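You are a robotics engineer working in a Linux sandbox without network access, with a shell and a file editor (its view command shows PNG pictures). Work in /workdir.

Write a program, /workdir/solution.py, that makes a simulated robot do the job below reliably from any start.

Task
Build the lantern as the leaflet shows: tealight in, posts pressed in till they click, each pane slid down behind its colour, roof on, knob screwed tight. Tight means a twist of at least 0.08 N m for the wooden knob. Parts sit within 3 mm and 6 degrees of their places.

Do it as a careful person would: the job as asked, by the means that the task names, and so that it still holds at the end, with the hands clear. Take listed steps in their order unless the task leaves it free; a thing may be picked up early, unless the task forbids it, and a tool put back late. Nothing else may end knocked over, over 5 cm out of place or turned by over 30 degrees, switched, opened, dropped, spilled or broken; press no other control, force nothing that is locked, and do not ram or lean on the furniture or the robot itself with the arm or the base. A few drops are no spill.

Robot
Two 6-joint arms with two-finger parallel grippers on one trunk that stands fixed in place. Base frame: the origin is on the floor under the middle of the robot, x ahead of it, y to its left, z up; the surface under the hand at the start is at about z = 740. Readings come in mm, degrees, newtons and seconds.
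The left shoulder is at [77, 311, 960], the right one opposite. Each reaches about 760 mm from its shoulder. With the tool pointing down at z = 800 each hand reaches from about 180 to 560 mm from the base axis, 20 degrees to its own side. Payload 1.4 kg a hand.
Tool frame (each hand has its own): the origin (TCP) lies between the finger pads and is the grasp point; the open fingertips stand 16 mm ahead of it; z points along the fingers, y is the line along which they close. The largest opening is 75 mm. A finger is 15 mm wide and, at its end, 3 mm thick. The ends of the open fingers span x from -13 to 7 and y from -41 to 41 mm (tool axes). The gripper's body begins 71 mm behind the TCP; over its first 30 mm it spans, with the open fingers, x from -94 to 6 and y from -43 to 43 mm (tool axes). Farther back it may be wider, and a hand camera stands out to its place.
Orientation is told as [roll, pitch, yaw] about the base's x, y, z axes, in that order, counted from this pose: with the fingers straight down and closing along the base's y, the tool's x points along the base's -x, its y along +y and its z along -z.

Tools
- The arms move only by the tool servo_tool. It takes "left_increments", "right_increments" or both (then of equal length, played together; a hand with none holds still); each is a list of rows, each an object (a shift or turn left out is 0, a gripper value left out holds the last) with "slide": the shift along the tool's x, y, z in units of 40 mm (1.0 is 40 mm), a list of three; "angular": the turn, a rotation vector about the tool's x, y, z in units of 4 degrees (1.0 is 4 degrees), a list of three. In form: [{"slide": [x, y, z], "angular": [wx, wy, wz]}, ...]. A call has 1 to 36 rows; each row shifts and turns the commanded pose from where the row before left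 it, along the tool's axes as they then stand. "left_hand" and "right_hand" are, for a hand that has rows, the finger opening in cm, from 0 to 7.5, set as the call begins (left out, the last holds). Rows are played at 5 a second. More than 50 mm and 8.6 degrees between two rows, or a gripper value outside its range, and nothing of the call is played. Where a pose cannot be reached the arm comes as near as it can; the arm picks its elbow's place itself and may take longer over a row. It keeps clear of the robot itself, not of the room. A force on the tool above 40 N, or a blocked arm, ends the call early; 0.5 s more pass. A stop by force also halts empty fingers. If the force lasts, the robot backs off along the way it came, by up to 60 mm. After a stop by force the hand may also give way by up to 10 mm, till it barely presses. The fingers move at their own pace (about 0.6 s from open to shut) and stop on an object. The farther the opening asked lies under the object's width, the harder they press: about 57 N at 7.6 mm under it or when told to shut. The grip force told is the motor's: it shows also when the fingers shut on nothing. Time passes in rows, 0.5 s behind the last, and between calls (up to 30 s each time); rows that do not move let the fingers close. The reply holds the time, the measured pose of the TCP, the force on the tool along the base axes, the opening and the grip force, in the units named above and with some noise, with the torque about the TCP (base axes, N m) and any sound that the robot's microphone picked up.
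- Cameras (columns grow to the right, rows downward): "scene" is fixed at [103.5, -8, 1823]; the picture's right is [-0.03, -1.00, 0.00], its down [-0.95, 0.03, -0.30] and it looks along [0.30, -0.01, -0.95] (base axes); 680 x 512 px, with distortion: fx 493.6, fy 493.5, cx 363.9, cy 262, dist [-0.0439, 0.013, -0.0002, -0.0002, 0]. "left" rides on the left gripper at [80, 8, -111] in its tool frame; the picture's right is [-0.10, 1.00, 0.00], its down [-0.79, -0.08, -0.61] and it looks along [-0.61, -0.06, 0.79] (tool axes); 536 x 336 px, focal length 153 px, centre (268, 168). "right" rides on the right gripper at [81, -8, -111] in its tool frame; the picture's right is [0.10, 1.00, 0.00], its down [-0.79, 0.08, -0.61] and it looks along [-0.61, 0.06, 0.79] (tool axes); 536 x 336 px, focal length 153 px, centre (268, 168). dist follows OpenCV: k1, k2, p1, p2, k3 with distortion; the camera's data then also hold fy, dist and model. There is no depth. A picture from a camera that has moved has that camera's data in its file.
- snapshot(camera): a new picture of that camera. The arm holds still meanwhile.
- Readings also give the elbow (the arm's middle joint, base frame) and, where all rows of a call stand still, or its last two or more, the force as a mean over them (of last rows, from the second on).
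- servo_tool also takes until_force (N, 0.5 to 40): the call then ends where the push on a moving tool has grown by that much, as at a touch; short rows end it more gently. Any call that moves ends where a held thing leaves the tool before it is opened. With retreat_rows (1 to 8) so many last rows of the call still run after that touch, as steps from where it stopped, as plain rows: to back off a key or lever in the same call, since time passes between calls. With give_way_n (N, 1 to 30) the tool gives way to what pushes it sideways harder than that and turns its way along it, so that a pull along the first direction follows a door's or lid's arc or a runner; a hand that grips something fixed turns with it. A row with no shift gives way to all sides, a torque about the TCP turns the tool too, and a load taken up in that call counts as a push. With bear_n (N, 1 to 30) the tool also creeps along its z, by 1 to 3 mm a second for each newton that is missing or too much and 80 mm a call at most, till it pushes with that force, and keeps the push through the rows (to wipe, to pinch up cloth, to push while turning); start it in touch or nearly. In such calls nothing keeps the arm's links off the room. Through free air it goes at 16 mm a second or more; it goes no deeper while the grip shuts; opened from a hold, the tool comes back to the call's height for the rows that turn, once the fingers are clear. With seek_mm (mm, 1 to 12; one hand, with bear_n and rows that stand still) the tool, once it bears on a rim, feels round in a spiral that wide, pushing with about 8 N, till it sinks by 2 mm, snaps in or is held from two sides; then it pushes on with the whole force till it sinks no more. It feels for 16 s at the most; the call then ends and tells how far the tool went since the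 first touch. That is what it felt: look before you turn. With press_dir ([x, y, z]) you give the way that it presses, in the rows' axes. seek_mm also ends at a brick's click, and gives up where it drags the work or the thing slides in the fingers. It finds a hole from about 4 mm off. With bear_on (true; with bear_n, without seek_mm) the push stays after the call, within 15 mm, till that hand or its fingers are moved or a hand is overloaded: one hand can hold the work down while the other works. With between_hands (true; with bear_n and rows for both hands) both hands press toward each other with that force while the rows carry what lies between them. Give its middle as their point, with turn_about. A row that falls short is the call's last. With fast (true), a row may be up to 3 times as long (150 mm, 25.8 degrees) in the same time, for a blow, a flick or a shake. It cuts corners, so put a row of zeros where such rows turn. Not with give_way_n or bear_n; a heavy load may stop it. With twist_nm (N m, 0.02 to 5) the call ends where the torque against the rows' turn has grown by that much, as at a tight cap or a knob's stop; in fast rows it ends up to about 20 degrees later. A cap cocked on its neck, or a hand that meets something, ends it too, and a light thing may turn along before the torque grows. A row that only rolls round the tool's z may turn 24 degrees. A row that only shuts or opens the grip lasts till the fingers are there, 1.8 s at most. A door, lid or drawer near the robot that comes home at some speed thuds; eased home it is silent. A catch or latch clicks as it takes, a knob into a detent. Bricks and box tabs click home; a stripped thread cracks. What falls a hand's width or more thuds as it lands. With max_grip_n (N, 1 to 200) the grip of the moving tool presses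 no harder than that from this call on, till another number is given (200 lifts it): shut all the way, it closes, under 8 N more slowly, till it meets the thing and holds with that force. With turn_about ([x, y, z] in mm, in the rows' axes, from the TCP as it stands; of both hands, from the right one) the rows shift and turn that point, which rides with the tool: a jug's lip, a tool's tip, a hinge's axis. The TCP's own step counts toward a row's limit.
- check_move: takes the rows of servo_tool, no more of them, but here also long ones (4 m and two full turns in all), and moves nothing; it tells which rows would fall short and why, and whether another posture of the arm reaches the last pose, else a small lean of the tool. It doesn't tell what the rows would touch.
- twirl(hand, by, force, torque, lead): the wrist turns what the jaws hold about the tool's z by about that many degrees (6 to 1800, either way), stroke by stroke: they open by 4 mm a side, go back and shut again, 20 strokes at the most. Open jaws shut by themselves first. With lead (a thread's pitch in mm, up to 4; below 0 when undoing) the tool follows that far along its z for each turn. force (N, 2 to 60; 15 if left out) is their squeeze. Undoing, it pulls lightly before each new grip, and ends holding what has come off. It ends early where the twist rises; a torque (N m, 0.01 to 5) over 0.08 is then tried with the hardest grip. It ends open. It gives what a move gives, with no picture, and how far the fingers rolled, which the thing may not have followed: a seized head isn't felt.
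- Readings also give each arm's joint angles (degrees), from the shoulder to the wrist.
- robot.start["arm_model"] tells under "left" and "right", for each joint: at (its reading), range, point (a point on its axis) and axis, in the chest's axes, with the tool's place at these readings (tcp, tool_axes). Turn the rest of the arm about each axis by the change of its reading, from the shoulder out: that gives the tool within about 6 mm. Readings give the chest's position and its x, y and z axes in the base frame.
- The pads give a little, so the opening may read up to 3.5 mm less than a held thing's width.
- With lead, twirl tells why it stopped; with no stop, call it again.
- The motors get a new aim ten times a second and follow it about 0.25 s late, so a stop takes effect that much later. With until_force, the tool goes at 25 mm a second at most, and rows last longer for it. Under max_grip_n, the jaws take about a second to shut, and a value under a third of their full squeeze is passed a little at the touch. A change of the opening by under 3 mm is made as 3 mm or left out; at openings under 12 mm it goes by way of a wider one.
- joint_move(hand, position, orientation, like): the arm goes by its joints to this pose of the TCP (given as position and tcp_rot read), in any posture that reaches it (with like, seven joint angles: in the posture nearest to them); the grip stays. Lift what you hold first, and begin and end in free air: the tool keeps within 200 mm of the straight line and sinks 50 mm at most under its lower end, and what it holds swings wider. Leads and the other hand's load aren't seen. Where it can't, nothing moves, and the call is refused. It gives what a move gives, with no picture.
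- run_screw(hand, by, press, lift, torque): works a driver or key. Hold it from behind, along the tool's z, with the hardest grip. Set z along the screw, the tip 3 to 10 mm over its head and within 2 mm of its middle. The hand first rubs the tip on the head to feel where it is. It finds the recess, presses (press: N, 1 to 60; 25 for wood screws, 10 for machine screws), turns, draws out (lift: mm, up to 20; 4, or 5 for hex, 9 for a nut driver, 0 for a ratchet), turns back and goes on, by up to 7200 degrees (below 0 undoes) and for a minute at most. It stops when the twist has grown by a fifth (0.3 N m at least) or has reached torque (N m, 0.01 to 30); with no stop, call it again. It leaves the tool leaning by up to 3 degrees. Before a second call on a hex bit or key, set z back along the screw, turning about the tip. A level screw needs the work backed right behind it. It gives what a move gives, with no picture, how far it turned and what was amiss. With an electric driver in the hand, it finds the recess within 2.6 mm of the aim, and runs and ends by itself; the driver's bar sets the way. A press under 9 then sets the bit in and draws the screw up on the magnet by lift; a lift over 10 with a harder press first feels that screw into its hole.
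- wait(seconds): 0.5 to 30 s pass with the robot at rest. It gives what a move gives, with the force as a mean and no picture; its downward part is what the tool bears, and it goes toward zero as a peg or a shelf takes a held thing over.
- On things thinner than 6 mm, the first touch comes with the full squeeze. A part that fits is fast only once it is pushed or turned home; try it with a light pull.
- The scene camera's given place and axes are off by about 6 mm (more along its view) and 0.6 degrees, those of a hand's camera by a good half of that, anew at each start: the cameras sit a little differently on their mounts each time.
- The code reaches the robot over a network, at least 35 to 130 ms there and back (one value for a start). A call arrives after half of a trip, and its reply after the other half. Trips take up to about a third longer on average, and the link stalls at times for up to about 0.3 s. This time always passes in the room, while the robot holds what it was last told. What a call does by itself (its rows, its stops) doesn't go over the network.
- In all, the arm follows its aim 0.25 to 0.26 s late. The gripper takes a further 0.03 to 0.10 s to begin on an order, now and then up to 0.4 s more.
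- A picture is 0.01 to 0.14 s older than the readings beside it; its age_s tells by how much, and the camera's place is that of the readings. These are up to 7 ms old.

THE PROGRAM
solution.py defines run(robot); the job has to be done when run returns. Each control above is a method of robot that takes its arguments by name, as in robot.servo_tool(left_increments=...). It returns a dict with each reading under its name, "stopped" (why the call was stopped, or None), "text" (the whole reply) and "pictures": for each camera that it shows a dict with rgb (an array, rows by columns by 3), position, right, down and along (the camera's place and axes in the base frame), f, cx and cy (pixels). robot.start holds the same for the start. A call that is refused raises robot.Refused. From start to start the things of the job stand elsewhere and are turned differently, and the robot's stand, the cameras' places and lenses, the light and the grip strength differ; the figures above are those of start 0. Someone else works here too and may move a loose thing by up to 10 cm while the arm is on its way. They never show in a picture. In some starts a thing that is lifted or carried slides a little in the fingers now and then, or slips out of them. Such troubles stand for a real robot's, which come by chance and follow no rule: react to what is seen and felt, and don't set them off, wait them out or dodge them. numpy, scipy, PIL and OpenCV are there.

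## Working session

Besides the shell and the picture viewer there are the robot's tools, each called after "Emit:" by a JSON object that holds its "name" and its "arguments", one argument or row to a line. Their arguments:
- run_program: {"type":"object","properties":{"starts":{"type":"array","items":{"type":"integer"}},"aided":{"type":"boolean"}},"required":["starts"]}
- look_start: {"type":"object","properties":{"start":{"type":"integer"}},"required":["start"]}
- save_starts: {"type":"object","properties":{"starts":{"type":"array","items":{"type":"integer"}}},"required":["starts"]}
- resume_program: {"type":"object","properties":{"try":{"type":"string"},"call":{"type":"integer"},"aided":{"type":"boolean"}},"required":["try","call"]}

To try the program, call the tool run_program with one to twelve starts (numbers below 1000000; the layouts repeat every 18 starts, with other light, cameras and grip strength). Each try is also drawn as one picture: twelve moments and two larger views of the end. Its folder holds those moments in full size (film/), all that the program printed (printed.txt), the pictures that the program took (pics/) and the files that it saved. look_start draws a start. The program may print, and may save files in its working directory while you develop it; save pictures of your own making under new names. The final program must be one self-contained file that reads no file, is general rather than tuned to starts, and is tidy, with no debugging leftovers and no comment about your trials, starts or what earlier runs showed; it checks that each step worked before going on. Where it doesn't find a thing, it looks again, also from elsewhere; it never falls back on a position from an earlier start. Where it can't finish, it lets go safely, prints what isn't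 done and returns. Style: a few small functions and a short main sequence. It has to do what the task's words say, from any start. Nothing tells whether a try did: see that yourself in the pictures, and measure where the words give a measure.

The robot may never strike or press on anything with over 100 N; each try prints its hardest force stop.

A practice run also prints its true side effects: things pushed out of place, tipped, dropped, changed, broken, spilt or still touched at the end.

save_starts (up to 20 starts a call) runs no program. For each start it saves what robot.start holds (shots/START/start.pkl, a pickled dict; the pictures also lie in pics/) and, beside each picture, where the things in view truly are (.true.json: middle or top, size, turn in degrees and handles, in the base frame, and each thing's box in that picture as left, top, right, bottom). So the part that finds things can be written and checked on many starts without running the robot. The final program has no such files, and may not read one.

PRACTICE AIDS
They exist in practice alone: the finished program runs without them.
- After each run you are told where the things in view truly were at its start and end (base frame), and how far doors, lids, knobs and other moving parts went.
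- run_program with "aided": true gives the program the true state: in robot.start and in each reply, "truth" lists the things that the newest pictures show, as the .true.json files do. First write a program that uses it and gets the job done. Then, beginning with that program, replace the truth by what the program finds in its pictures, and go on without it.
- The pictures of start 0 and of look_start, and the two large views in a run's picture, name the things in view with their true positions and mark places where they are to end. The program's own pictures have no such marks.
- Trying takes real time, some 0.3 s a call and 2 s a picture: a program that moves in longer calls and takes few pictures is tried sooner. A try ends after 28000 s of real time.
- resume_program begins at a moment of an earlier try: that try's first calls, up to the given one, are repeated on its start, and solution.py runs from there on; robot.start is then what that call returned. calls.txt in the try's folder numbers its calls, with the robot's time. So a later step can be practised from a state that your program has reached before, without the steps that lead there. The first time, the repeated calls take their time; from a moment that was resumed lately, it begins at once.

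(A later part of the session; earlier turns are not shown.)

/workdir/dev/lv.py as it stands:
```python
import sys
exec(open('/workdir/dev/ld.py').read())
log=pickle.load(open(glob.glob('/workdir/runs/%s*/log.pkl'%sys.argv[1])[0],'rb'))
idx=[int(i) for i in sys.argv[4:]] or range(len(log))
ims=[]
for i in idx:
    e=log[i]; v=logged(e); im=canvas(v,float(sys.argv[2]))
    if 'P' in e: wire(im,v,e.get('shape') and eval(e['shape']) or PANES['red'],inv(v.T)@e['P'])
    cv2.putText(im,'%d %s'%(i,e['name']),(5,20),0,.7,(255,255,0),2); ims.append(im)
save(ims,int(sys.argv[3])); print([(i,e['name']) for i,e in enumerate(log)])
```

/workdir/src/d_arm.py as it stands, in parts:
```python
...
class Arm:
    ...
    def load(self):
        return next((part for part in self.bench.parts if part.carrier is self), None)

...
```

View /workdir/runs/041_start73/film.png

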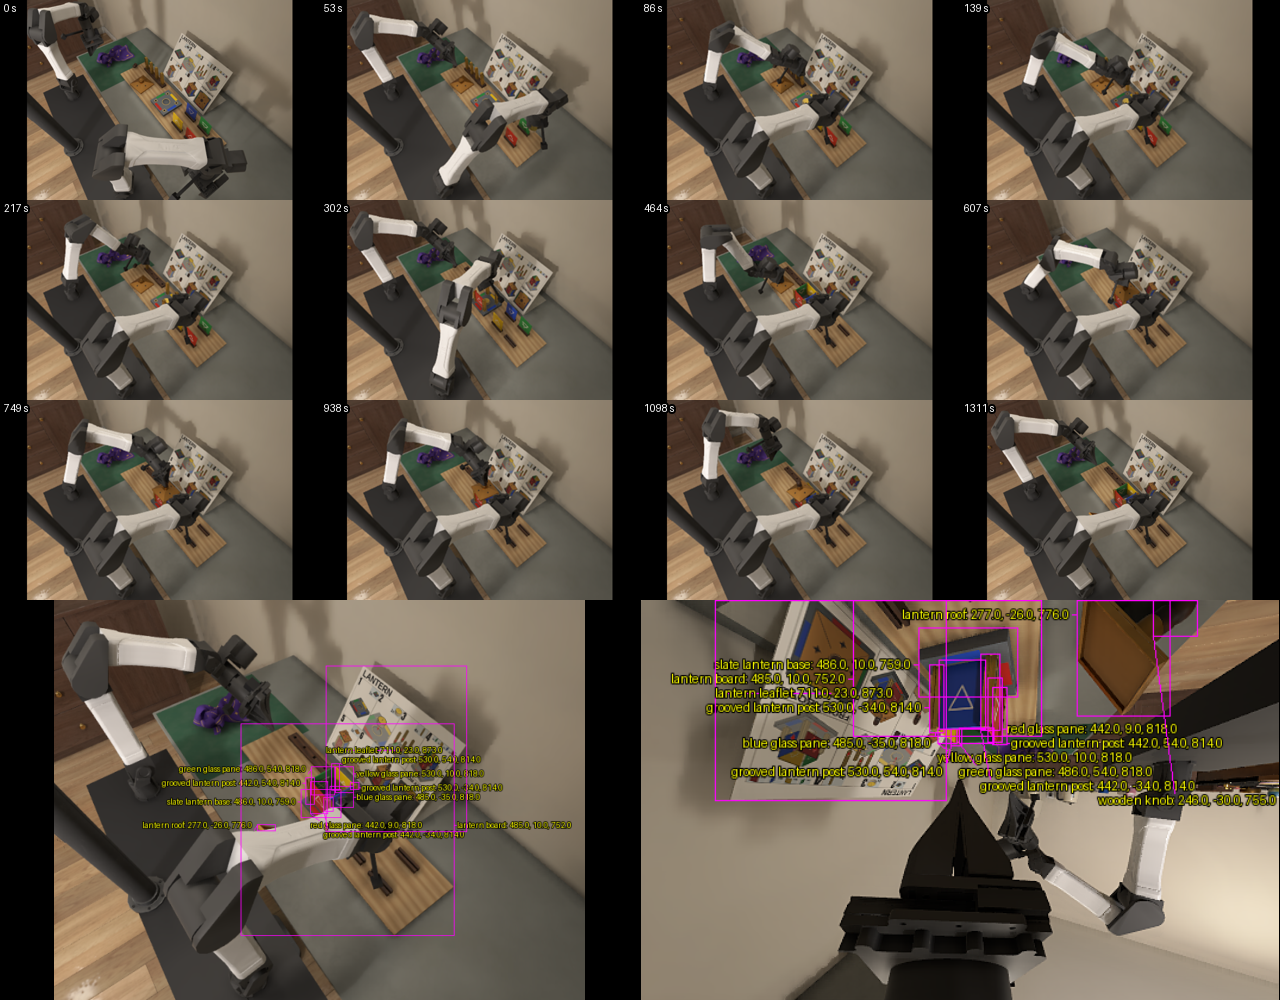

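```bash
cd /workdir; awk '/===== knob/{f=1} f' runs/041_start73/printed.txt | grep -v "fingers\|swing l" | cut -c1-200 | sed 's/  */ /g' | head -230 | tail -185
```

```text
[485 579s] watch knob [130, 131] 0.73 (0.73 0.73) moved [ 0.1 -0.1 -0.3 -0. -0.1 0. ] | est [ 1. -0.7 175.4] true [ 0. -1. 175.] tilt 1
[488 582s] settled [ 0.6 -0.5 0.4] [-0.1 -0.1 -0. ] lag [ 1.7 -1.2 -1.7]
[489 583s] sink [-0.2 2.2 4.5] [ 0.1 -0. 0. ] lag [ 1.3 1. -3.1] limit 5.6 F [ 3.6 -6.4 -0.6] [-0. 0.3 0.1] 
[490 584s] sink [-0.6 0.3 3.7] [ 0. -0.1 -0.1] lag [ 0.7 0.7 -0.3] limit 5.6 F [-3.5 6. -1.1] [0.1 0.3 0.1] 
[491 585s] sink [0. 0. 2.4] [-0.1 -0.2 -0. ] lag [0.9 0.7 1.9] limit 5.6 F [-0.5 -0.8 3. ] [0.1 0.2 0. ] 
[492 586s] sink [ 1.8 -0.2 -0.4] [-0.1 -0.8 0.1] lag [2.5 0.4 2.5] limit 5.6 F [-1.7 2. 1.6] [ 0.3 -0.5 -0.4] 
[493 588s] sink [ 1.4 -0.5 -0.8] [ 0.2 -0.9 0.4] lag [ 3.3 -0. 5.6] limit 5.6 F [ 0.5 -2.2 5. ] [ 0.1 -1.1 -0.7] 
[494 589s] sink [ 2.2 0.7 -1.1] [ 0.4 -1.1 0.3] lag [4.8 0.7 8.7] limit 5.6 F [-3. 1.9 3.4] [ 0.1 -2. -0.9] 
[495 596s] stroke [ -0.1 6. 161.7] yaw -70 lean 61 lag [ 1.6 -0.5 2. ] M [-0.04, -0.02, 0.09] 25.0
[497 598s] look l 132 0.85 jump [-0.1 -1. -0.4 0. 0.1 -0.1] base [ 0.6 -0.1 -0.1]
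[499 602s] look l 133 0.90 jump [-1.1 1.7 1. -0.1 0. -0.1] base [ 0.6 0.3 -0.1]
[502 605s] settled [-0.1 1.3 -2.7] [-0.2 0.1 0.1] lag [ 0.4 -0.1 -2.5]
[504 616s] stroke [ 0.1 3.5 164.4] yaw -69 lean 45 lag [0.5 0.3 0.7] M [-0.04, -0.06, 0.04] 25.0
[507 622s] settled [ 0.4 -0.2 0.6] [ 0.3 0.2 -0. ] lag [ 0.5 -0.6 1.7]
[509 631s] stroke [ -0.9 4.9 164.4] yaw -70 lean 45 lag [-0.5 1.7 1.1] M [0.0, -0.07, 0.04] 25.0
[512 637s] settled [ 0. -0.2 0.3] [ 0. 0.3 -0.1] lag [ 0.3 -0.5 1.5]
[514 647s] stroke [ 0.1 3.5 166.6] yaw -70 lean 45 lag [0.5 0.3 3.6] M [0.03, -0.05, 0.09] 25.0
[516 649s] look l 134 0.90 jump [ 0.3 -0.5 -0.1 0.1 0.1 0. ] base [ 0.7 0.3 -0.2]
[518 652s] look l 135 0.94 jump [-0.1 0.4 -0.2 0. 0. -0. ] base [ 0.8 0.5 -0.4]
[521 655s] settled [ 0.1 0.8 -1.8] [-0.2 0.2 0.1] lag [-0.4 0.6 0.2]
[523 665s] stroke [ -0.7 4.5 163.3] yaw -70 lean 45 lag [-0.5 1.1 0.7] M [-0.03, -0.09, 0.04] 25.0
[526 671s] settled [0.6 0.2 0.2] [0. 0.2 0. ] lag [ 1.6 -0.2 1.8]
[528 682s] stroke [ -0.2 3.3 164.1] yaw -70 lean 45 lag [ 0. -0.1 1.8] M [0.01, 0.05, 0.13] 25.0
[533 689s] settled [ 0.6 0.3 -0.1] [0.1 0. 0. ] lag [2.3 0.4 1.9]
[535 699s] stroke [ -0.9 4.6 162.5] yaw -70 lean 45 lag [-0.7 1.2 0.5] M [-0.04, -0.05, 0.11] 25.0
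[537 700s] look l 136 0.83 jump [ 0.1 -0. -0. 0. 0.1 0. ] base [ 0.9 0.6 -0.5]
[539 704s] look l 137 0.95 jump [-0.1 0.3 -0.1 0. 0. -0. ] base [ 0.9 0.5 -0.3]
[542 707s] settled [-0.1 -0.2 0.8] [-0.2 -0.1 0. ] lag [ 0.5 -1.1 2.9]
[544 716s] stroke [ 0.5 3.3 164.6] yaw -70 lean 45 lag [0.6 0. 2.9] M [-0.03, -0.14, 0.07] 25.0
[547 722s] settled [-0.5 0.3 0.1] [0.1 0.2 0.3] lag [1.2 0.3 1.8]
[549 732s] stroke [ -0. 3.7 166. ] yaw -70 lean 45 lag [0.1 0.4 4.6] M [0.0, -0.11, 0.06] 25.0
[554 740s] settled [-0.9 0.8 -1.9] [-0.2 0.3 0.3] lag [-0.3 0.6 -0.2]
[556 749s] stroke [ 0.1 4.2 163.5] yaw -70 lean 45 lag [0.3 0.9 2.5] M [-0.05, -0.07, 0.1] 25.0
[558 751s] look l 138 0.83 jump [ 0.1 0. 0. 0. 0.1 -0. ] base [ 0.8 0.5 -0.3]
[560 755s] look l 139 0.94 jump [ 0. 0.2 -0.2 -0. 0. 0. ] base [ 0.7 0.4 -0.3]
[561 756s] settled [ 0. -0.2 -0.8] [-0. 0.3 0.1] lag [0.2 0. 1.9]
[563 765s] stroke [ -1.6 4.4 163.6] yaw -70 lean 45 lag [-1.2 1.2 2.9] M [-0.03, -0.1, 0.07] 25.0
[567 772s] settled [-0.1 0. -0.4] [0. 0.4 0.1] lag [0.7 0.5 2.8]
[569 782s] stroke [ -0.7 4.5 162.4] yaw -70 lean 45 lag [-0.3 1.2 2.1] M [-0.04, -0.08, 0.04] 25.0
[572 789s] settled [0.5 0. 0.7] [0.2 0.2 0.3] lag [-0.1 0.6 2.7]
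[574 799s] stroke [ -0.7 3.3 163.2] yaw -70 lean 45 lag [-0.3 0.1 3.2] M [-0.07, -0.08, 0.06] 25.0
[576 801s] look l 140 0.86 jump [ 0.1 -0. 0.1 0. 0. 0. ] base [ 0.6 0.4 -0.3]
[578 805s] look l 141 0.94 jump [-0. 0.1 -0.2 0. -0. 0. ] base [ 0.6 0.4 -0.2]
[581 808s] settled [-1. 1.3 -1.4] [-0.3 0.2 0.1] lag [-1.1 2. 1.8]
[583 817s] stroke [ -2. 5.4 163. ] yaw -70 lean 45 lag [-1.7 2.2 3.3] M [-0.03, -0.1, 0.1] 25.0
[588 825s] settled [ 0. -1. 0.6] [-0.2 -0.1 -0.4] lag [-0.8 0.9 3.3]
[590 834s] stroke [ -1. 4.4 164.8] yaw -70 lean 45 lag [-0.7 1.2 5.5] M [-0.1, -0.02, 0.09] 25.0
[595 842s] settled [-0.9 0.2 -0.2] [ 0. -0.2 0.1] lag [-1.9 2.4 5.1]
[597 851s] stroke [ -1.8 5.7 163.4] yaw -70 lean 45 lag [-1.5 2.5 4.4] M [-0.06, -0.02, 0.1] 25.0
[599 853s] look l 142 0.85 jump [ 0.1 0. 0.1 0. 0. -0. ] base [ 0.9 0.5 -0.3]
[601 856s] look l 143 0.91 jump [ 0.5 0.2 -0.1 0. 0. 0.1] base [ 0.9 0.8 -0.6]
[604 859s] settled [-0.2 0.5 -0.2] [-0.1 -0. -0. ] lag [-2.7 3.1 4.7]
[606 869s] stroke [ -1.5 5.4 163.7] yaw -70 lean 45 lag [-1.4 1.8 5.1] M [-0.02, -0.09, 0.06] 25.0
[610 876s] settled [-0.2 0. 0.6] [-0.3 0.1 0.1] lag [-1.4 2.8 5.3]
[612 886s] stroke [ -1.1 6. 163.9] yaw -70 lean 46 lag [-1. 2.4 5.6] M [-0.03, 0.06, 0.07] 25.0
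[616 893s] settled [-0. -0.2 0.5] [ 0.1 -0. -0. ] lag [-1.5 2.8 5.9]
[618 903s] stroke [ -2. 6.7 163.6] yaw -71 lean 45 lag [-1.9 3.1 5.6] M [-0.07, -0.05, 0.03] 24.8
[620 904s] look l 144 0.85 jump [-0.1 0.1 -0. 0. 0. 0. ] base [ 1.1 0.8 -0.6]
[622 908s] look l 145 0.93 jump [-0.1 0.2 -0. 0. -0. -0. ] base [ 0.9 0.8 -0.5]
[625 911s] settled [-0.4 -0.4 0.5] [-0. -0.2 -0.2] lag [-1.9 3.1 6.7]
[627 920s] stroke [ -1.4 7.5 164. ] yaw -70 lean 45 lag [-1.3 3.9 6. ] M [0.05, -0.05, 0.07] 25.0
[632 928s] settled [-0.5 0.7 -0.6] [-0.2 0.2 0.1] lag [-2.9 4.7 6.2]
[634 938s] stroke [ -1.7 10.7 163.6] yaw -70 lean 45 lag [-1.6 7. 5.6] M [0.0, -0.1, 0.09] 25.0
[639 946s] settled [-1.7 3.6 -1.5] [-0.9 -0.1 0.6] lag [-6. 13.2 4.9]
[641 955s] stroke [ -4. 11.9 162.2] yaw -70 lean 45 lag [-3.9 8.2 4.2] M [0.0, -0.04, 0.13] 25.0
[643 956s] look l 146 0.69 jump [-0.1 0.2 -0. -0. -0. 0. ] base [ 1.1 0.8 -0.5]
[645 960s] look l 147 0.89 jump [-0.6 0.2 0.1 -0. -0.1 -0. ] base [ 1.1 0.3 -0.4]
[648 963s] settled [ 1.1 10. 5.6] [-1.7 -2.2 1.4] lag [ 1. 36.3 20.1]
[650 973s] stroke [ -4.2 11.5 162.1] yaw -70 lean 45 lag [-4.3 8.3 4.1] M [-0.04, -0.04, 0.07] 24.4
[655 980s] settled [-1.4 -6.8 -4.8] [ 1.1 1.8 -1.1] lag [-1.7 7.5 7.5]
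the knob is not on its stud; trying again
[660 988s] look l 148 0.89 jump [ 0.2 0.3 0.3 -0.2 0. -0.1] base [ 0.3 -0.2 0.1]
[660 988s] spot knob 148 True [ -50.2 -123.3 -3.8 68.1 71. -71.2] [28.3 0. 46.5 60.4 52.4 59.2 50.6 45.8]
[662 991s] look l 149 0.74 jump [-0.3 0.7 -0.1 -0.1 -0. -0.2] base [ 0.6 -0.1 -0.1]
[662 991s] spot knob 149 True [ -20.3 80.9 0.4 -128.3 1.7 124.3] [37.7 0. 41. 32. 36.7 33.4 40. 38.2]
[664 995s] look l 150 0.75 jump [-0.5 0.5 -0.4 -0.1 0. -0.2] base [ 0.1 -0.3 -0.2]
[664 995s] spot knob 150 True [ 61.3 146.5 -11.8 76. 59.1 -81.2] [28.5 55.5 53.8 56.2 43.5 59.2 57.4]
[664 995s] plan knob inf cpu 76
no grip takes the knob to its place; trying again
[668 1018s] look l 151 0.65 jump [ 1. -0.1 -0.7 -0. -0.1 -0. ] base [ 0.2 -0.1 -0.1]
[668 1018s] spot knob 151 False None [34.6 0. 29.6 31.7 37.2 32.1 27. 31.2]
[670 1022s] look l 152 0.77 jump [ 0.3 -0.2 0.2 -0. 0. 0.1] base [ 0.6 0.1 -0.1]
[670 1022s] spot knob 152 True [ 61.8 147.4 -11.8 75. 59.6 -80.4] [49.7 0. 38.5 28.4 36.1 44.7 34. 39.8]
[672 1025s] look l 153 0.73 jump [ 0.3 2. 0.6 -0.1 0. -0.2] base [ 0.4 0.1 -0. ]
[672 1025s] spot knob 153 False [ 61.8 147.4 -11.8 75. 59.6 -80.4] [33.8 25.9 25.6 18. 24.4 17.4 27.7]
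[674 1029s] look l 154 0.79 jump [ 0.1 0.1 0.3 -0. 0.1 -0.1] base [0.6 0.1 0.1]
[674 1029s] spot knob 154 True [ 61.2 148.4 -12.5 73.5 60.5 -79.1] [65.1 0. 46.1 42.2 43.7 40.2 48.9 38.3]
[676 1033s] look l 155 0.71 jump [ 0.5 -0.9 -0. 0. 0. 0.1] base [0.5 0.2 0.1]
[676 1033s] spot knob 155 False [ 61.2 148.4 -12.5 73.5 60.5 -79.1] [28.8 25.3 19.5 25.2 13.9 13.1 15.5]
[678 1037s] look l 156 0.71 jump [ 0.4 0.2 -0.6 0.1 0.1 -0.1] base [0.4 0.2 0.2]
[678 1037s] spot knob 156 True [ 61.8 149. -12.8 73.9 60.3 -79.4] [59.6 0. 31.8 25.6 25. 25.9 17.6 28.7]
[680 1042s] look l 157 0.64 jump [ 0.3 -0.6 -0.1 0. -0. 0.1] base [0.3 0.2 0.2]
[680 1042s] spot knob 157 False [ 61.8 149. -12.8 73.9 60.3 -79.4] [34.4 28.9 26.7 19.8 17.2 25.9 24.7]
[682 1045s] look l 158 0.73 jump [ 0.1 0.2 0.3 -0.1 0. -0.1] base [0.5 0.3 0.1]
[682 1045s] spot knob 158 True [ 61.1 147.4 -12. 74.6 59.9 -79.9] [58.9 0. 47.3 45.4 44.9 45.6 37. 47.1]
[684 1048s] look l 159 0.70 jump [ 0. -0.1 -0.2 -0. 0. 0. ] base [0.4 0.1 0.2]
[684 1048s] spot knob 159 False [ 61.1 147.4 -12. 74.6 59.9 -79.9] [31.2 22.9 18.8 27.7 23. 21.7 26.1]
[686 1051s] look l 160 0.74 jump [-1. -0.1 -0.4 0.1 -0.2 -0. ] base [0.7 0.2 0.2]
[686 1051s] spot knob 160 True [ 61. 148.7 -12.5 75.8 59.1 -81.1] [59. 0. 23.5 24.5 45.6 29.3 41.4 29.7]
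[688 1055s] look l 161 0.70 jump [ 0.1 -0.2 0. 0. -0. 0. ] base [0.5 0.2 0.2]
[688 1055s] spot knob 161 False [ 61. 148.7 -12.5 75.8 59.1 -81.1] [34.9 27.5 17.2 22.6 17.1 16. 18.1]
[692 1061s] look l 162 0.78 jump [-0.4 -0.2 0.2 -0. 0.1 0.1] base [0.5 0.2 0.1]
[692 1061s] spot knob 162 True [ 58.7 296.2 -9.9 -82.3 48.7 94.9] [51.5 0. 48.8 42.4 37.5 52.6 50.4 64.2]
[695 1067s] look l 163 0.82 jump [ 0.5 1.9 -0.2 0. -0.1 -0.2] base [0.2 0.3 0.2]
[695 1067s] spot knob 163 False [ 58.7 296.2 -9.9 -82.3 48.7 94.9] [11.4 20.1 37.3 33.4 23.5 29.3 33.1]
[697 1070s] look l 164 0.72 jump [ 0.4 -1. 0.8 -0. -0. 0.1] base [0.5 0.6 0.3]
[697 1070s] spot knob 164 True [ 61.7 147.8 -11.9 72.6 61.3 -77.9] [54.4 0. 45.7 42.5 38.1 35.8 40.6 43. ]
[699 1074s] look l 165 0.65 jump [ 0.2 1.3 -0.7 -0.2 -0.2 -0.1] base [0.2 0.8 0.1]
[699 1074s] spot knob 165 True [-10.2 78.8 -5.9 -1. 89.5 3.5] [39.5 43.9 44.5 47.2 42.3 39.6 45.7]
[699 1074s] plan knob 8.5 yaw 3 lean -1 -> yaw 15 lean 88 cpu 112
[702 1079s] look l 166 0.61 jump [-0.2 0.7 0.5 -0.2 -0.2 0.1] base [0.1 0.7 0.1]
[702 1079s] confirm knob [166] 0.33 (0.33 0.33) moved [ 0.5 -4.3 -3.3 -0.3 -0.3 0.1] | est [ 7.1 75.3 -9. ] true [-26. 20. 162.] tilt 5
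the knob is not where it was; trying again
[707 1085s] look l 167 0.85 jump [ 0.3 -0.1 -0.1 0.1 0.1 0. ] base [0.5 0.6 0.1]
[707 1085s] spot knob 167 False None [37.1 37.1 22.5 22. 20. 24.6 26.8 31.5]
[709 1087s] look l 168 0.83 jump [-0.2 0.2 0.1 0. -0. -0. ] base [ 0.6 0.4 -0.1]
[709 1087s] spot knob 168 True [-11.4 70.9 -6. -25.6 86.2 -18.8] [41.2 41.2 23. 24.8 22.9 16.3 29. 20.6]
[712 1093s] look l 169 0.68 jump [ 0.5 1.4 -0.5 -0.1 0.1 -0.2] base [ 0.7 0.2 -0. ]
[712 1093s] spot knob 169 False [-11.4 70.9 -6. -25.6 86.2 -18.8] [26.6 28.5 29.7 42.7 37.4 34.2 29.6]
[714 1098s] look l 170 0.80 jump [ 0. -0.7 -0.1 0.1 -0. 0.1] base [ 0.7 0. -0. ]
[714 1098s] spot knob 170 True [-15.1 88.3 1.1 -1.1 89.9 0.2] [45.3 45.3 43.7 41.6 42.1 42.2 48.1 43. ]
[716 1103s] look l 171 0.72 jump [ 0.4 0.3 -0.3 -0. 0. -0.1] base [ 0.7 0. -0. ]
[716 1103s] spot knob 171 False [-15.1 88.3 1.1 -1.1 89.9 0.2] [ 0. 26.8 23. 40.3 29.4 40.7 25.8]
[718 1108s] look l 172 0.70 jump [ 0. 0.2 -0.2 0. 0.1 -0. ] base [ 0.8 -0. 0. ]
[718 1108s] spot knob 172 True [-12.1 79.5 -6.5 -22.6 87.2 -21.8] [50.3 50.3 44.2 48. 30.8 32.7 40.7 27.4]
[720 1113s] look l 173 0.67 jump [ 0.6 0.5 -0.4 -0.2 0.1 -0.1] base [ 0.6 -0.6 -0.1]
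[720 1113s] spot knob 173 False [-12.1 79.5 -6.5 -22.6 87.2 -21.8] [32.1 47. 32.5 31.9 28.2 32.2 36.9]
[722 1118s] look l 174 0.70 jump [ 0.3 -0.4 0.2 0.1 0. 0.1] base [ 0.6 -0.1 -0.2]
[722 1118s] spot knob 174 True [-12.1 78.3 -4.8 0.2 89.8 -0.1] [44.2 44.2 32.5 36.4 37.2 30.3 45.6 29.8]
[725 1124s] look l 175 0.63 jump [-0.5 -0.6 -0.2 0.1 0. 0.1] base [ 0.6 -0.3 -0.2]
[725 1124s] spot knob 175 False [-12.1 78.3 -4.8 0.2 89.8 -0.1] [28.2 41.7 29.4 44.6 39.6 34.9 34. ]
[727 1129s] look l 176 0.69 jump [ 0.1 -0.2 -0.1 0.2 0. -0. ] base [ 0.8 -0.2 -0.2]
[727 1129s] spot knob 176 True [ 60.9 324.3 -0.5 -125.1 0.6 128.8] [44.4 44.4 47.3 39.6 40.3 28.8 36.4 27.5]
[729 1133s] look l 177 0.81 jump [ 0.2 -0. 0. 0.2 0. -0. ] base [0.3 0.1 0. ]
[729 1133s] spot knob 177 False [ 60.9 324.3 -0.5 -125.1 0.6 128.8] [27.8 26.5 35.8 17.9 29.1 18.2 31.2]
[732 1139s] look l 178 0.78 jump [-0.2 -0.2 -0.3 0. -0.1 -0.1] base [ 0. 0.1 -0.1]
[732 1139s] spot knob 178 True [ 47.9 290.2 -4.5 -96.4 28.5 119.7] [ 3.8 3.8 46.1 39.9 34.9 40.5 34.8 33.1]
[735 1144s] look l 179 0.79 jump [ 0. -0.4 0.2 0. -0.1 0.1] base [-0.1 0.3 -0. ]
[735 1144s] spot knob 179 False [ 47.9 290.2 -4.5 -96.4 28.5 119.7] [ 3.2 36.3 26.3 26.8 23.7 29.2 34.7]
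[737 1148s] look l 180 0.86 jump [-0.1 0.5 0.6 -0. 0. -0.1] base [ 0.1 0.4 -0.2]
[737 1148s] spot knob 180 False None [29.2 29.2 31.1 30.5 21. 26.7 18.8 29.5]
[739 1150s] look l 181 0.87 jump [ 0.2 0.9 -0.3 -0.1 -0. -0.1] base [ 0. 0.6 -0.2]
[739 1150s] spot knob 181 False None [27.2 27.2 20. 32.3 17.9 32.4 26.6 25. ]
[741 1154s] look l 182 0.81 jump [-0.7 0.4 0.8 0.2 -0.1 -0. ] base [ 0. 0.6 -0.2]
[741 1154s] spot knob 182 True [ 44.8 327.8 -0.8 -7.8 87.4 8.9] [36.9 36.9 48.3 24.2 45.7 49.1 21.1 50.3]
[743 1157s] look l 183 0.67 jump [ 0. -1.2 -0.2 0.1 -0.1 0. ] base [ 0.1 0.3 -0.1]
[743 1157s] spot knob 183 True [-49.1 97.7 5.1 74.4 62.8 -75.6] [42. 34.5 45.1 26.5 35.9 30.9 33.3]
[743 1157s] plan knob 5.2 yaw -96 lean 1 -> yaw 15 lean 88 cpu 134
[747 1166s] look l 184 0.67 jump [-0.9 0.6 1.3 0.2 -0.4 0.1] base [ 0. 0.4 -0.1]
[747 1166s] confirm knob [184] 0.35 (0.18 0.35) moved [ -7.8 -27.6 -9.6 -7.3 -1.6 4.2] | est [-59.3 53.5 -3.9] true [-168. -10. -14.] tilt 131
the knob is not where it was; trying again
[752 1174s] look l 185 0.79 jump [-0.1 -0.2 -0.1 -0. -0.1 0.1] base [-0.2 0.4 0.1]
[752 1174s] spot knob 185 True [-153. -19. -17.6 -110. 24.2 115.2] [11.2 11.2 44.6 56.3 51.8 50.5 32.4 42.2]
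[753 1176s] !! stopped in row 4 (left hand): the force on the tool passed its limit at 40 N (the readings are from after the stop); the commanded pose is now the measured one []
[755 1178s] look l 186 0.79 jump [-0.5 0.6 0.5 -0.1 -0. -0.2] base [-0. 0.4 0.2]
[755 1178s] spot knob 186 True [-181.6 -15.3 -33.5 -17.9 -0.8 0.5] [ 9.6 9.6 54.3 35.3 70.8 39.4 44.3 53.4]
[756 1181s] !! stopped in row 4 (left hand): the force on the tool passed its limit at 40 N (the readings are from after the stop); the commanded pose is now the measured one []
[759 1184s] look l 187 0.76 jump [-0. 0.2 0. -0. -0. -0. ] base [0.2 0.3 0.3]
[759 1184s] spot knob 187 False None [27.6 27.6 14.9 20.3 17.1 21.6 18.8 32.3]
[761 1187s] look l 188 0.67 jump [-0.1 -0.1 -0.2 -0. -0. -0. ] base [0.2 0.2 0.3]
[761 1187s] spot knob 188 False None [25.9 25.9 31. 23.8 28.7 32.6 29.4 27.8]
[763 1190s] look l 189 0.70 jump [ 0.2 -0.2 0. 0.1 0. 0. ] base [0.2 0.2 0.2]
[763 1190s] spot knob 189 False None [18.1 18.1 28.6 32.7 31.5 32.7 32.6 32.7]
[765 1192s] look l 190 0.66 jump [ 0. 0.1 0.1 -0. 0. 0. ] base [0. 0.6 0.3]
[765 1192s] spot knob 190 True [ 49.5 331.3 3.2 85.4 51.5 -91.8] [22.1 22.1 45.9 45.9 36.5 36. 47.9 32.5]
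[767 1196s] look l 191 0.81 jump [ 0. 0.2 -0.1 0. -0. -0. ] base [0. 0.5 0.2]
[767 1196s] spot knob 191 False [ 49.5 331.3 3.2 85.4 51.5 -91.8] [23.3 33.8 25.1 20.9 25.5 23.3 35.1]
[770 1202s] look l 192 0.63 jump [-0.4 0.3 0.2 -0. 0.1 -0. ] base [0. 0.5 0.1]
[770 1202s] spot knob 192 True [ 45. -249.3 -7.7 -68.5 68.9 69.3] [10.1 10.1 49.2 56.5 34.9 29.8 31.8 36.6]
[772 1206s] look l 193 0.82 jump [-0.2 0.4 -0.3 0. -0. -0.1] base [-0.2 0.5 0.1]
[772 1206s] spot knob 193 True [-166.5 -22.4 -16.5 -99.4 35.5 106.2] [20.5 20.5 45.6 41.3 44.2 33.2 44. 47.5]
[775 1209s] look l 194 0.74 jump [ 0.2 1.6 -0.1 -0.2 -0.1 -0.2] base [0.2 0.4 0.2]
[775 1209s] spot knob 194 True [ -59.2 -236.8 0.9 71.2 71.2 -68.2] [ 8.9 49.9 46.2 48.1 53. 22.3 42.3]
[775 1209s] plan knob inf cpu 148
no grip takes the knob to its place; trying again
[780 1228s] look l 195 0.66 jump [ 0.4 1. 1.4 -0.2 0.3 0.2] base [0.1 0.5 0.2]
[780 1228s] spot knob 195 True [ 12.5 -281.4 -7.2 -66.9 67.6 70.5] [31.7 0. 43. 43. 45. 46.1 39.2 45. ]
[783 1234s] look l 196 0.84 jump [-0.1 0.1 -0.2 -0. -0. 0. ] base [0.5 0.4 0.1]
[783 1234s] spot knob 196 True [ -52.8 -238.8 2.3 70.4 71.4 -67.8] [55.8 20.1 37.7 35.4 35.1 28.3 39.2 34.3]
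[785 1237s] look l 197 0.81 jump [-0.2 0.1 -0.2 -0. -0. -0. ] base [0.6 0.2 0.1]
[785 1237s] spot knob 197 False None [ 0. 19.3 37.3 35.4 31. 30.4 31.8 37. ]
[787 1239s] look l 198 0.71 jump [-0. 0.1 -0.1 -0. -0. -0. ] base [0.6 0. 0.1]
[787 1239s] spot knob 198 True [ 44.1 331.7 -0.3 -1.4 91.9 1. ] [ 0. 38.7 43.4 36.5 44. 49.2 33.3 34.9]
[789 1242s] look l 199 0.89 jump [ 0.3 -1.9 0.2 0.1 -0.1 0.2] base [0.2 0.1 0.2]
[789 1242s] spot knob 199 False [ 44.1 331.7 -0.3 -1.4 91.9 1. ] [32.4 29.8 23. 47.4 22.9 12.3 22. ]
```

```bash
cd /workdir; python - <<'E'
import pickle, numpy as np
for run in ['041_start73','041_start72']:
    L=pickle.load(open(f'runs/{run}/log.pkl','rb'))
    print(run)
    for i,l in enumerate(L):
        if i<122 or i>150: continue
        t={x['name']:x for x in l['truth'] or []}
        s=''
        for n in ('wooden knob','lantern roof'):
            if n in t: s+=' %s %s tilt %s turn %s |'%(n[-4:],t[n]['centre'],t[n].get('tilt'),t[n].get('turn', t[n].get('yaw')))
        print(i,l['n'],l['side'],s)
print(t.get('wooden knob'))
E
grep "stroke\|fingers l" runs/041_start72/printed.txt | tail -60 | cut -c1-150 | sed 's/  */ /g'; grep "fingers l 0" runs/041_start73/printed.txt | tail -25 | tr '\n' ' '
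```

```text
041_start73
122 463 left  knob [431.0, 209.0, 762.0] tilt 90 turn 165.0 | roof [486.0, 9.0, 891.0] tilt 0 turn -90.0 |
123 465 left  knob [431.0, 209.0, 762.0] tilt 90 turn 165.0 | roof [486.0, 9.0, 891.0] tilt 0 turn -90.0 |
124 468 left  knob [431.0, 209.0, 762.0] tilt 90 turn 165.0 | roof [486.0, 9.0, 891.0] tilt 0 turn -90.0 |
125 470 left  knob [431.0, 209.0, 762.0] tilt 90 turn 165.0 | roof [486.0, 9.0, 891.0] tilt 0 turn -90.0 |
126 472 left  knob [431.0, 209.0, 762.0] tilt 90 turn 165.0 | roof [486.0, 9.0, 891.0] tilt 0 turn -90.0 |
127 478 left  knob [430.0, 210.0, 796.0] tilt 91 turn 161.0 | roof [486.0, 9.0, 891.0] tilt 0 turn -90.0 |
128 481 left  knob [482.0, 10.0, 971.0] tilt 2 turn -160.0 | roof [486.0, 9.0, 891.0] tilt 0 turn -90.0 |
129 482 right  knob [482.0, 10.0, 971.0] tilt 2 turn -160.0 | roof [486.0, 9.0, 891.0] tilt 0 turn -90.0 |
130 484 left  knob [485.0, 9.0, 944.0] tilt 1 turn -160.0 | roof [486.0, 9.0, 891.0] tilt 0 turn -90.0 |
131 485 right  knob [485.0, 9.0, 944.0] tilt 1 turn -160.0 | roof [486.0, 9.0, 891.0] tilt 0 turn -90.0 |
132 497 left  knob [486.0, 9.0, 933.0] tilt 0 turn 100.0 | roof [486.0, 9.0, 891.0] tilt 0 turn -90.0 |
133 499 left  knob [486.0, 9.0, 933.0] tilt 0 turn 100.0 | roof [486.0, 9.0, 891.0] tilt 0 turn -90.0 |
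134 516 left  knob [486.0, 10.0, 932.0] tilt 0 turn 161.0 | roof [486.0, 10.0, 891.0] tilt 0 turn -90.0 |
135 518 left  knob [486.0, 10.0, 932.0] tilt 0 turn 161.0 | roof [486.0, 10.0, 891.0] tilt 0 turn -90.0 |
136 537 left  knob [485.0, 11.0, 931.0] tilt 0 turn -138.0 | roof [485.0, 11.0, 891.0] tilt 0 turn -90.0 |
137 539 left  knob [485.0, 11.0, 931.0] tilt 0 turn -138.0 | roof [485.0, 11.0, 891.0] tilt 0 turn -90.0 |
138 558 left  knob [487.0, 10.0, 931.0] tilt 0 turn -77.0 | roof [487.0, 10.0, 891.0] tilt 0 turn -90.0 |
139 560 left  knob [487.0, 10.0, 931.0] tilt 0 turn -77.0 | roof [487.0, 10.0, 891.0] tilt 0 turn -90.0 |
140 576 left  knob [485.0, 10.0, 930.0] tilt 0 turn -17.0 | roof [485.0, 10.0, 891.0] tilt 0 turn -90.0 |
141 578 left  knob [485.0, 10.0, 930.0] tilt 0 turn -17.0 | roof [485.0, 10.0, 891.0] tilt 0 turn -90.0 |
142 599 left  knob [485.0, 10.0, 929.0] tilt 0 turn 43.0 | roof [485.0, 10.0, 891.0] tilt 0 turn -90.0 |
143 601 left  knob [485.0, 10.0, 929.0] tilt 0 turn 43.0 | roof [485.0, 10.0, 891.0] tilt 0 turn -90.0 |
144 620 left  knob [485.0, 10.0, 928.0] tilt 0 turn 103.0 | roof [485.0, 10.0, 891.0] tilt 0 turn -90.0 |
145 622 left  knob [485.0, 10.0, 928.0] tilt 0 turn 103.0 | roof [485.0, 10.0, 891.0] tilt 0 turn -90.0 |
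146 643 left  knob [474.0, 30.0, 932.0] tilt 5 turn 168.0 | roof [477.0, 28.0, 896.0] tilt 5 turn -173.0 |
147 645 left  knob [461.0, 25.0, 933.0] tilt 4 turn 166.0 | roof [463.0, 23.0, 896.0] tilt 4 turn -175.0 |
148 660 left  knob [452.0, 33.0, 930.0] tilt 5 turn 76.0 | roof [454.0, 31.0, 893.0] tilt 5 turn 87.0 |
149 662 left  knob [452.0, 33.0, 930.0] tilt 5 turn 76.0 | roof [454.0, 31.0, 893.0] tilt 5 turn 87.0 |
150 664 left  knob [460.0, 33.0, 931.0] tilt 5 turn 91.0 | roof [462.0, 30.0, 894.0] tilt 5 turn 102.0 |
041_start72
122 449 left  knob [434.0, 7.0, 945.0] tilt 1 turn -61.0 | roof [437.0, 9.0, 891.0] tilt 0 turn 0.0 |
123 450 right  knob [434.0, 7.0, 945.0] tilt 1 turn -61.0 | roof [437.0, 9.0, 891.0] tilt 0 turn 0.0 |
124 459 left  knob [437.0, 9.0, 933.0] tilt 0 turn -160.0 | roof [437.0, 9.0, 891.0] tilt 0 turn 0.0 |
125 461 left  knob [437.0, 9.0, 933.0] tilt 0 turn -160.0 | roof [437.0, 9.0, 891.0] tilt 0 turn 0.0 |
126 480 left  knob [437.0, 9.0, 932.0] tilt 0 turn -99.0 | roof [437.0, 9.0, 891.0] tilt 0 turn 0.0 |
127 482 left  knob [437.0, 9.0, 932.0] tilt 0 turn -99.0 | roof [437.0, 9.0, 891.0] tilt 0 turn 0.0 |
128 500 left  knob [437.0, 9.0, 931.0] tilt 0 turn -37.0 | roof [437.0, 9.0, 891.0] tilt 0 turn 0.0 |
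129 502 left  knob [437.0, 9.0, 931.0] tilt 0 turn -37.0 | roof [437.0, 9.0, 891.0] tilt 0 turn 0.0 |
130 520 left  knob [437.0, 8.0, 931.0] tilt 0 turn 23.0 | roof [437.0, 8.0, 891.0] tilt 0 turn 0.0 |
131 522 left  knob [437.0, 8.0, 931.0] tilt 0 turn 23.0 | roof [437.0, 8.0, 891.0] tilt 0 turn 0.0 |
132 538 left  knob [438.0, 8.0, 930.0] tilt 0 turn 86.0 | roof [438.0, 8.0, 891.0] tilt 0 turn 0.0 |
133 540 left  knob [438.0, 8.0, 930.0] tilt 0 turn 86.0 | roof [438.0, 8.0, 891.0] tilt 0 turn 0.0 |
134 559 left  knob [438.0, 8.0, 929.0] tilt 0 turn 148.0 | roof [438.0, 8.0, 891.0] tilt 0 turn 0.0 |
135 561 left  knob [438.0, 8.0, 929.0] tilt 0 turn 148.0 | roof [438.0, 8.0, 891.0] tilt 0 turn 0.0 |
136 582 left  knob [438.0, 8.0, 928.0] tilt 0 turn -150.0 | roof [438.0, 8.0, 891.0] tilt 0 turn 0.0 |
137 584 left  knob [438.0, 8.0, 928.0] tilt 0 turn -150.0 | roof [438.0, 8.0, 891.0] tilt 0 turn 0.0 |
138 605 left  knob [438.0, 8.0, 927.0] tilt 0 turn -56.0 | roof [438.0, 8.0, 891.0] tilt 0 turn 0.0 |
139 607 left  knob [438.0, 8.0, 927.0] tilt 0 turn -56.0 | roof [438.0, 8.0, 891.0] tilt 0 turn 0.0 |
140 611 left  knob [438.0, 9.0, 927.0] tilt 0 turn -61.0 | roof [438.0, 9.0, 891.0] tilt 0 turn 0.0 |
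141 614 left  knob [438.0, 9.0, 927.0] tilt 0 turn -61.0 | roof [438.0, 9.0, 891.0] tilt 0 turn 0.0 |
142 615 right  knob [438.0, 9.0, 927.0] tilt 0 turn -61.0 | roof [438.0, 9.0, 891.0] tilt 0 turn 0.0 |
{'name': 'wooden knob', 'centre': [438.0, 9.0, 927.0], 'size': [26.0, 26.0, 34.0], 'yaw': -61.0, 'tilt': 0, 'foot_top_z': [910.0, 944.0]}
[477 583s] fingers l 0 -> 24.9 26.3
[478 592s] stroke [ 0.6 2.5 165.1] yaw -85 lean 45 lag [0.2 0.1 2.2] M [0.14, -0.04, 0.09] 24.9
[479 593s] fingers l 40 -> 40.0 0.1
[486 602s] fingers l 0 -> 24.9 26.7
[487 610s] stroke [ 1. 2.6 165.5] yaw -85 lean 45 lag [ 0.6 -0. 2.9] M [0.06, -0.09, 0.05] 24.9
[488 612s] fingers l 40 -> 39.8 0.0
[492 620s] fingers l 0 -> 24.9 27.3
[493 630s] stroke [ 1.1 1.4 166.6] yaw -85 lean 46 lag [ 0.7 -1.2 4.3] M [-0.09, -0.13, 0.05] 24.9
[494 632s] fingers l 40 -> 39.8 0.0
[497 638s] fingers l 0 -> 24.9 26.7
[498 647s] stroke [ 1.7 1.6 165.3] yaw -85 lean 45 lag [ 1.3 -1. 3.3] M [-0.05, -0.07, 0.06] 24.9
[499 648s] fingers l 40 -> 40.0 0.0
[505 656s] fingers l 0 -> 24.9 27.7
[506 665s] stroke [ 1.7 2.5 165.5] yaw -85 lean 46 lag [ 1.4 -0.2 3.9] M [0.13, -0.12, 0.11] 24.9
[507 666s] fingers l 40 -> 39.8 0.0
[511 674s] fingers l 0 -> 24.9 28.4
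[512 683s] stroke [ 2.1 2.8 164.3] yaw -85 lean 45 lag [1.8 0.1 3. ] M [0.18, -0.01, 0.07] 24.9
[513 685s] fingers l 40 -> 39.8 0.1
[517 692s] fingers l 0 -> 24.9 25.4
[518 702s] stroke [ 1.6 2. 163.7] yaw -85 lean 45 lag [ 1.3 -0.8 2.8] M [-0.05, -0.1, 0.1] 24.9
[519 704s] fingers l 40 -> 40.0 0.0
[524 711s] fingers l 0 -> 24.9 26.8
[525 721s] stroke [ 1.8 1.6 164.2] yaw -84 lean 46 lag [ 1.4 -1.1 3.7] M [0.09, -0.08, 0.08] 24.9
[526 722s] fingers l 40 -> 39.8 0.0
[530 730s] fingers l 0 -> 24.9 27.0
[531 738s] stroke [ 1.6 2.6 163.2] yaw -85 lean 45 lag [ 1.2 -0.2 2.9] M [-0.05, -0.13, 0.09] 24.9
[532 740s] fingers l 40 -> 39.8 0.0
[535 746s] fingers l 0 -> 24.9 27.9
[536 756s] stroke [ 1.7 2.2 164.3] yaw -85 lean 45 lag [ 1.3 -0.6 4.4] M [0.06, -0.06, 0.11] 24.9
[537 758s] fingers l 40 -> 39.8 0.1
[544 766s] fingers l 0 -> 24.9 25.7
[545 776s] stroke [ 1.3 1.1 163.6] yaw -84 lean 46 lag [ 0.9 -1.6 4. ] M [-0.1, -0.02, 0.05] 24.9
[546 778s] fingers l 40 -> 40.0 0.0
[550 785s] fingers l 0 -> 24.9 25.4
[551 794s] stroke [ 2.1 1.7 162.1] yaw -85 lean 45 lag [ 1.7 -1.1 2.9] M [-0.03, -0.14, 0.1] 24.9
[552 796s] fingers l 40 -> 40.0 0.1
[556 803s] fingers l 0 -> 24.9 26.8
[557 813s] stroke [ 2.3 2.1 162.3] yaw -85 lean 45 lag [ 1.9 -0.7 3.3] M [0.02, -0.07, 0.11] 24.9
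[558 815s] fingers l 40 -> 39.8 0.0
[565 823s] fingers l 0 -> 24.9 25.8
[566 834s] stroke [ 1.8 1.4 162.6] yaw -85 lean 45 lag [ 1.4 -1.4 4.1] M [0.08, -0.06, 0.06] 24.9
[567 836s] fingers l 40 -> 40.0 0.0
[572 844s] fingers l 0 -> 24.9 27.9
[573 852s] stroke [ 1.9 2.3 162.1] yaw -84 lean 46 lag [ 1.6 -0.4 3.9] M [0.08, 0.0, 0.06] 24.9
[574 854s] fingers l 40 -> 39.8 0.1
[579 862s] fingers l 0 -> 24.9 27.1
[580 871s] stroke [ 1.8 1.2 162.8] yaw -84 lean 46 lag [ 1.4 -1.5 4.9] M [0.06, 0.11, 0.05] 24.9
[581 873s] fingers l 40 -> 39.8 0.1
[588 881s] fingers l 0 -> 24.9 26.4
[589 890s] stroke [ 1.8 1.9 161.4] yaw -84 lean 46 lag [ 1.5 -0.7 3.5] M [0.09, -0.01, 0.07] 24.9
[590 892s] fingers l 40 -> 40.0 0.0
[595 900s] fingers l 0 -> 24.9 27.2
[596 910s] stroke [ 1.7 1.6 162.1] yaw -84 lean 46 lag [ 1.3 -1. 4.2] M [0.0, 0.01, 0.04] 24.9
[597 912s] fingers l 40 -> 39.8 0.0
[602 920s] fingers l 0 -> 24.9 27.2
[603 929s] stroke [ 0.3 1.3 163. ] yaw -53 lean 46 lag [0. 0. 0.] M [0.06, 0.0, -0.06] 24.9
[604 930s] fingers l 40 -> 39.8 0.0
[608 936s] fingers l 0 -> 24.9 28.5
[609 938s] stroke [ -1.3 -0.1 160.2] yaw 9 lean 46 lag [0. 0. 0.] M [-0.04, -0.03, 0.0] 24.9
[610 940s] fingers l 40 -> 40.0 0.1
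[441 522s]     fingers l 0 -> 25.2 26.6 [476 569s]     fingers l 0 -> 25.0 26.7 [503 607s]     fingers l 0 -> 25.0 26.2 [508 624s]     fingers l 0 -> 25.0 25.9 [513 639s]     fingers l 0 -> 25.0 26.4 [522 658s]     fingers l 0 -> 25.0 27.0 [527 674s]     fingers l 0 -> 25.0 26.3 [534 692s]     fingers l 0 -> 25.0 27.0 [543 709s]     fingers l 0 -> 25.0 26.9 [548 724s]     fingers l 0 -> 25.0 25.6 [555 742s]     fingers l 0 -> 25.0 25.5 [562 758s]     fingers l 0 -> 25.0 25.7 [568 774s]     fingers l 0 -> 25.0 26.3 [573 791s]     fingers l 0 -> 25.0 26.0 [582 810s]     fingers l 0 -> 25.0 26.5 [589 827s]     fingers l 0 -> 25.0 25.3 [596 844s]     fingers l 0 -> 25.0 26.2 [605 862s]     fingers l 0 -> 25.0 26.3 [611 878s]     fingers l 0 -> 25.0 26.5 [617 895s]     fingers l 0 -> 24.8 26.6 [626 913s]     fingers l 0 -> 25.0 26.7 [633 931s]     fingers l 0 -> 25.0 26.0 [640 948s]     fingers l 0 -> 27.9 27.2 [649 966s]     fingers l 0 -> 24.4 27.1 [656 984s]     fingers l 0 -> 0.0 26.6 
```

```bash
cd /workdir; RAW=1 python src/lv.py 041_start73 1 3 130 131 132 133 137 141 145 147 148; ls tmp/a.png
```

```text
tmp/a.png
```

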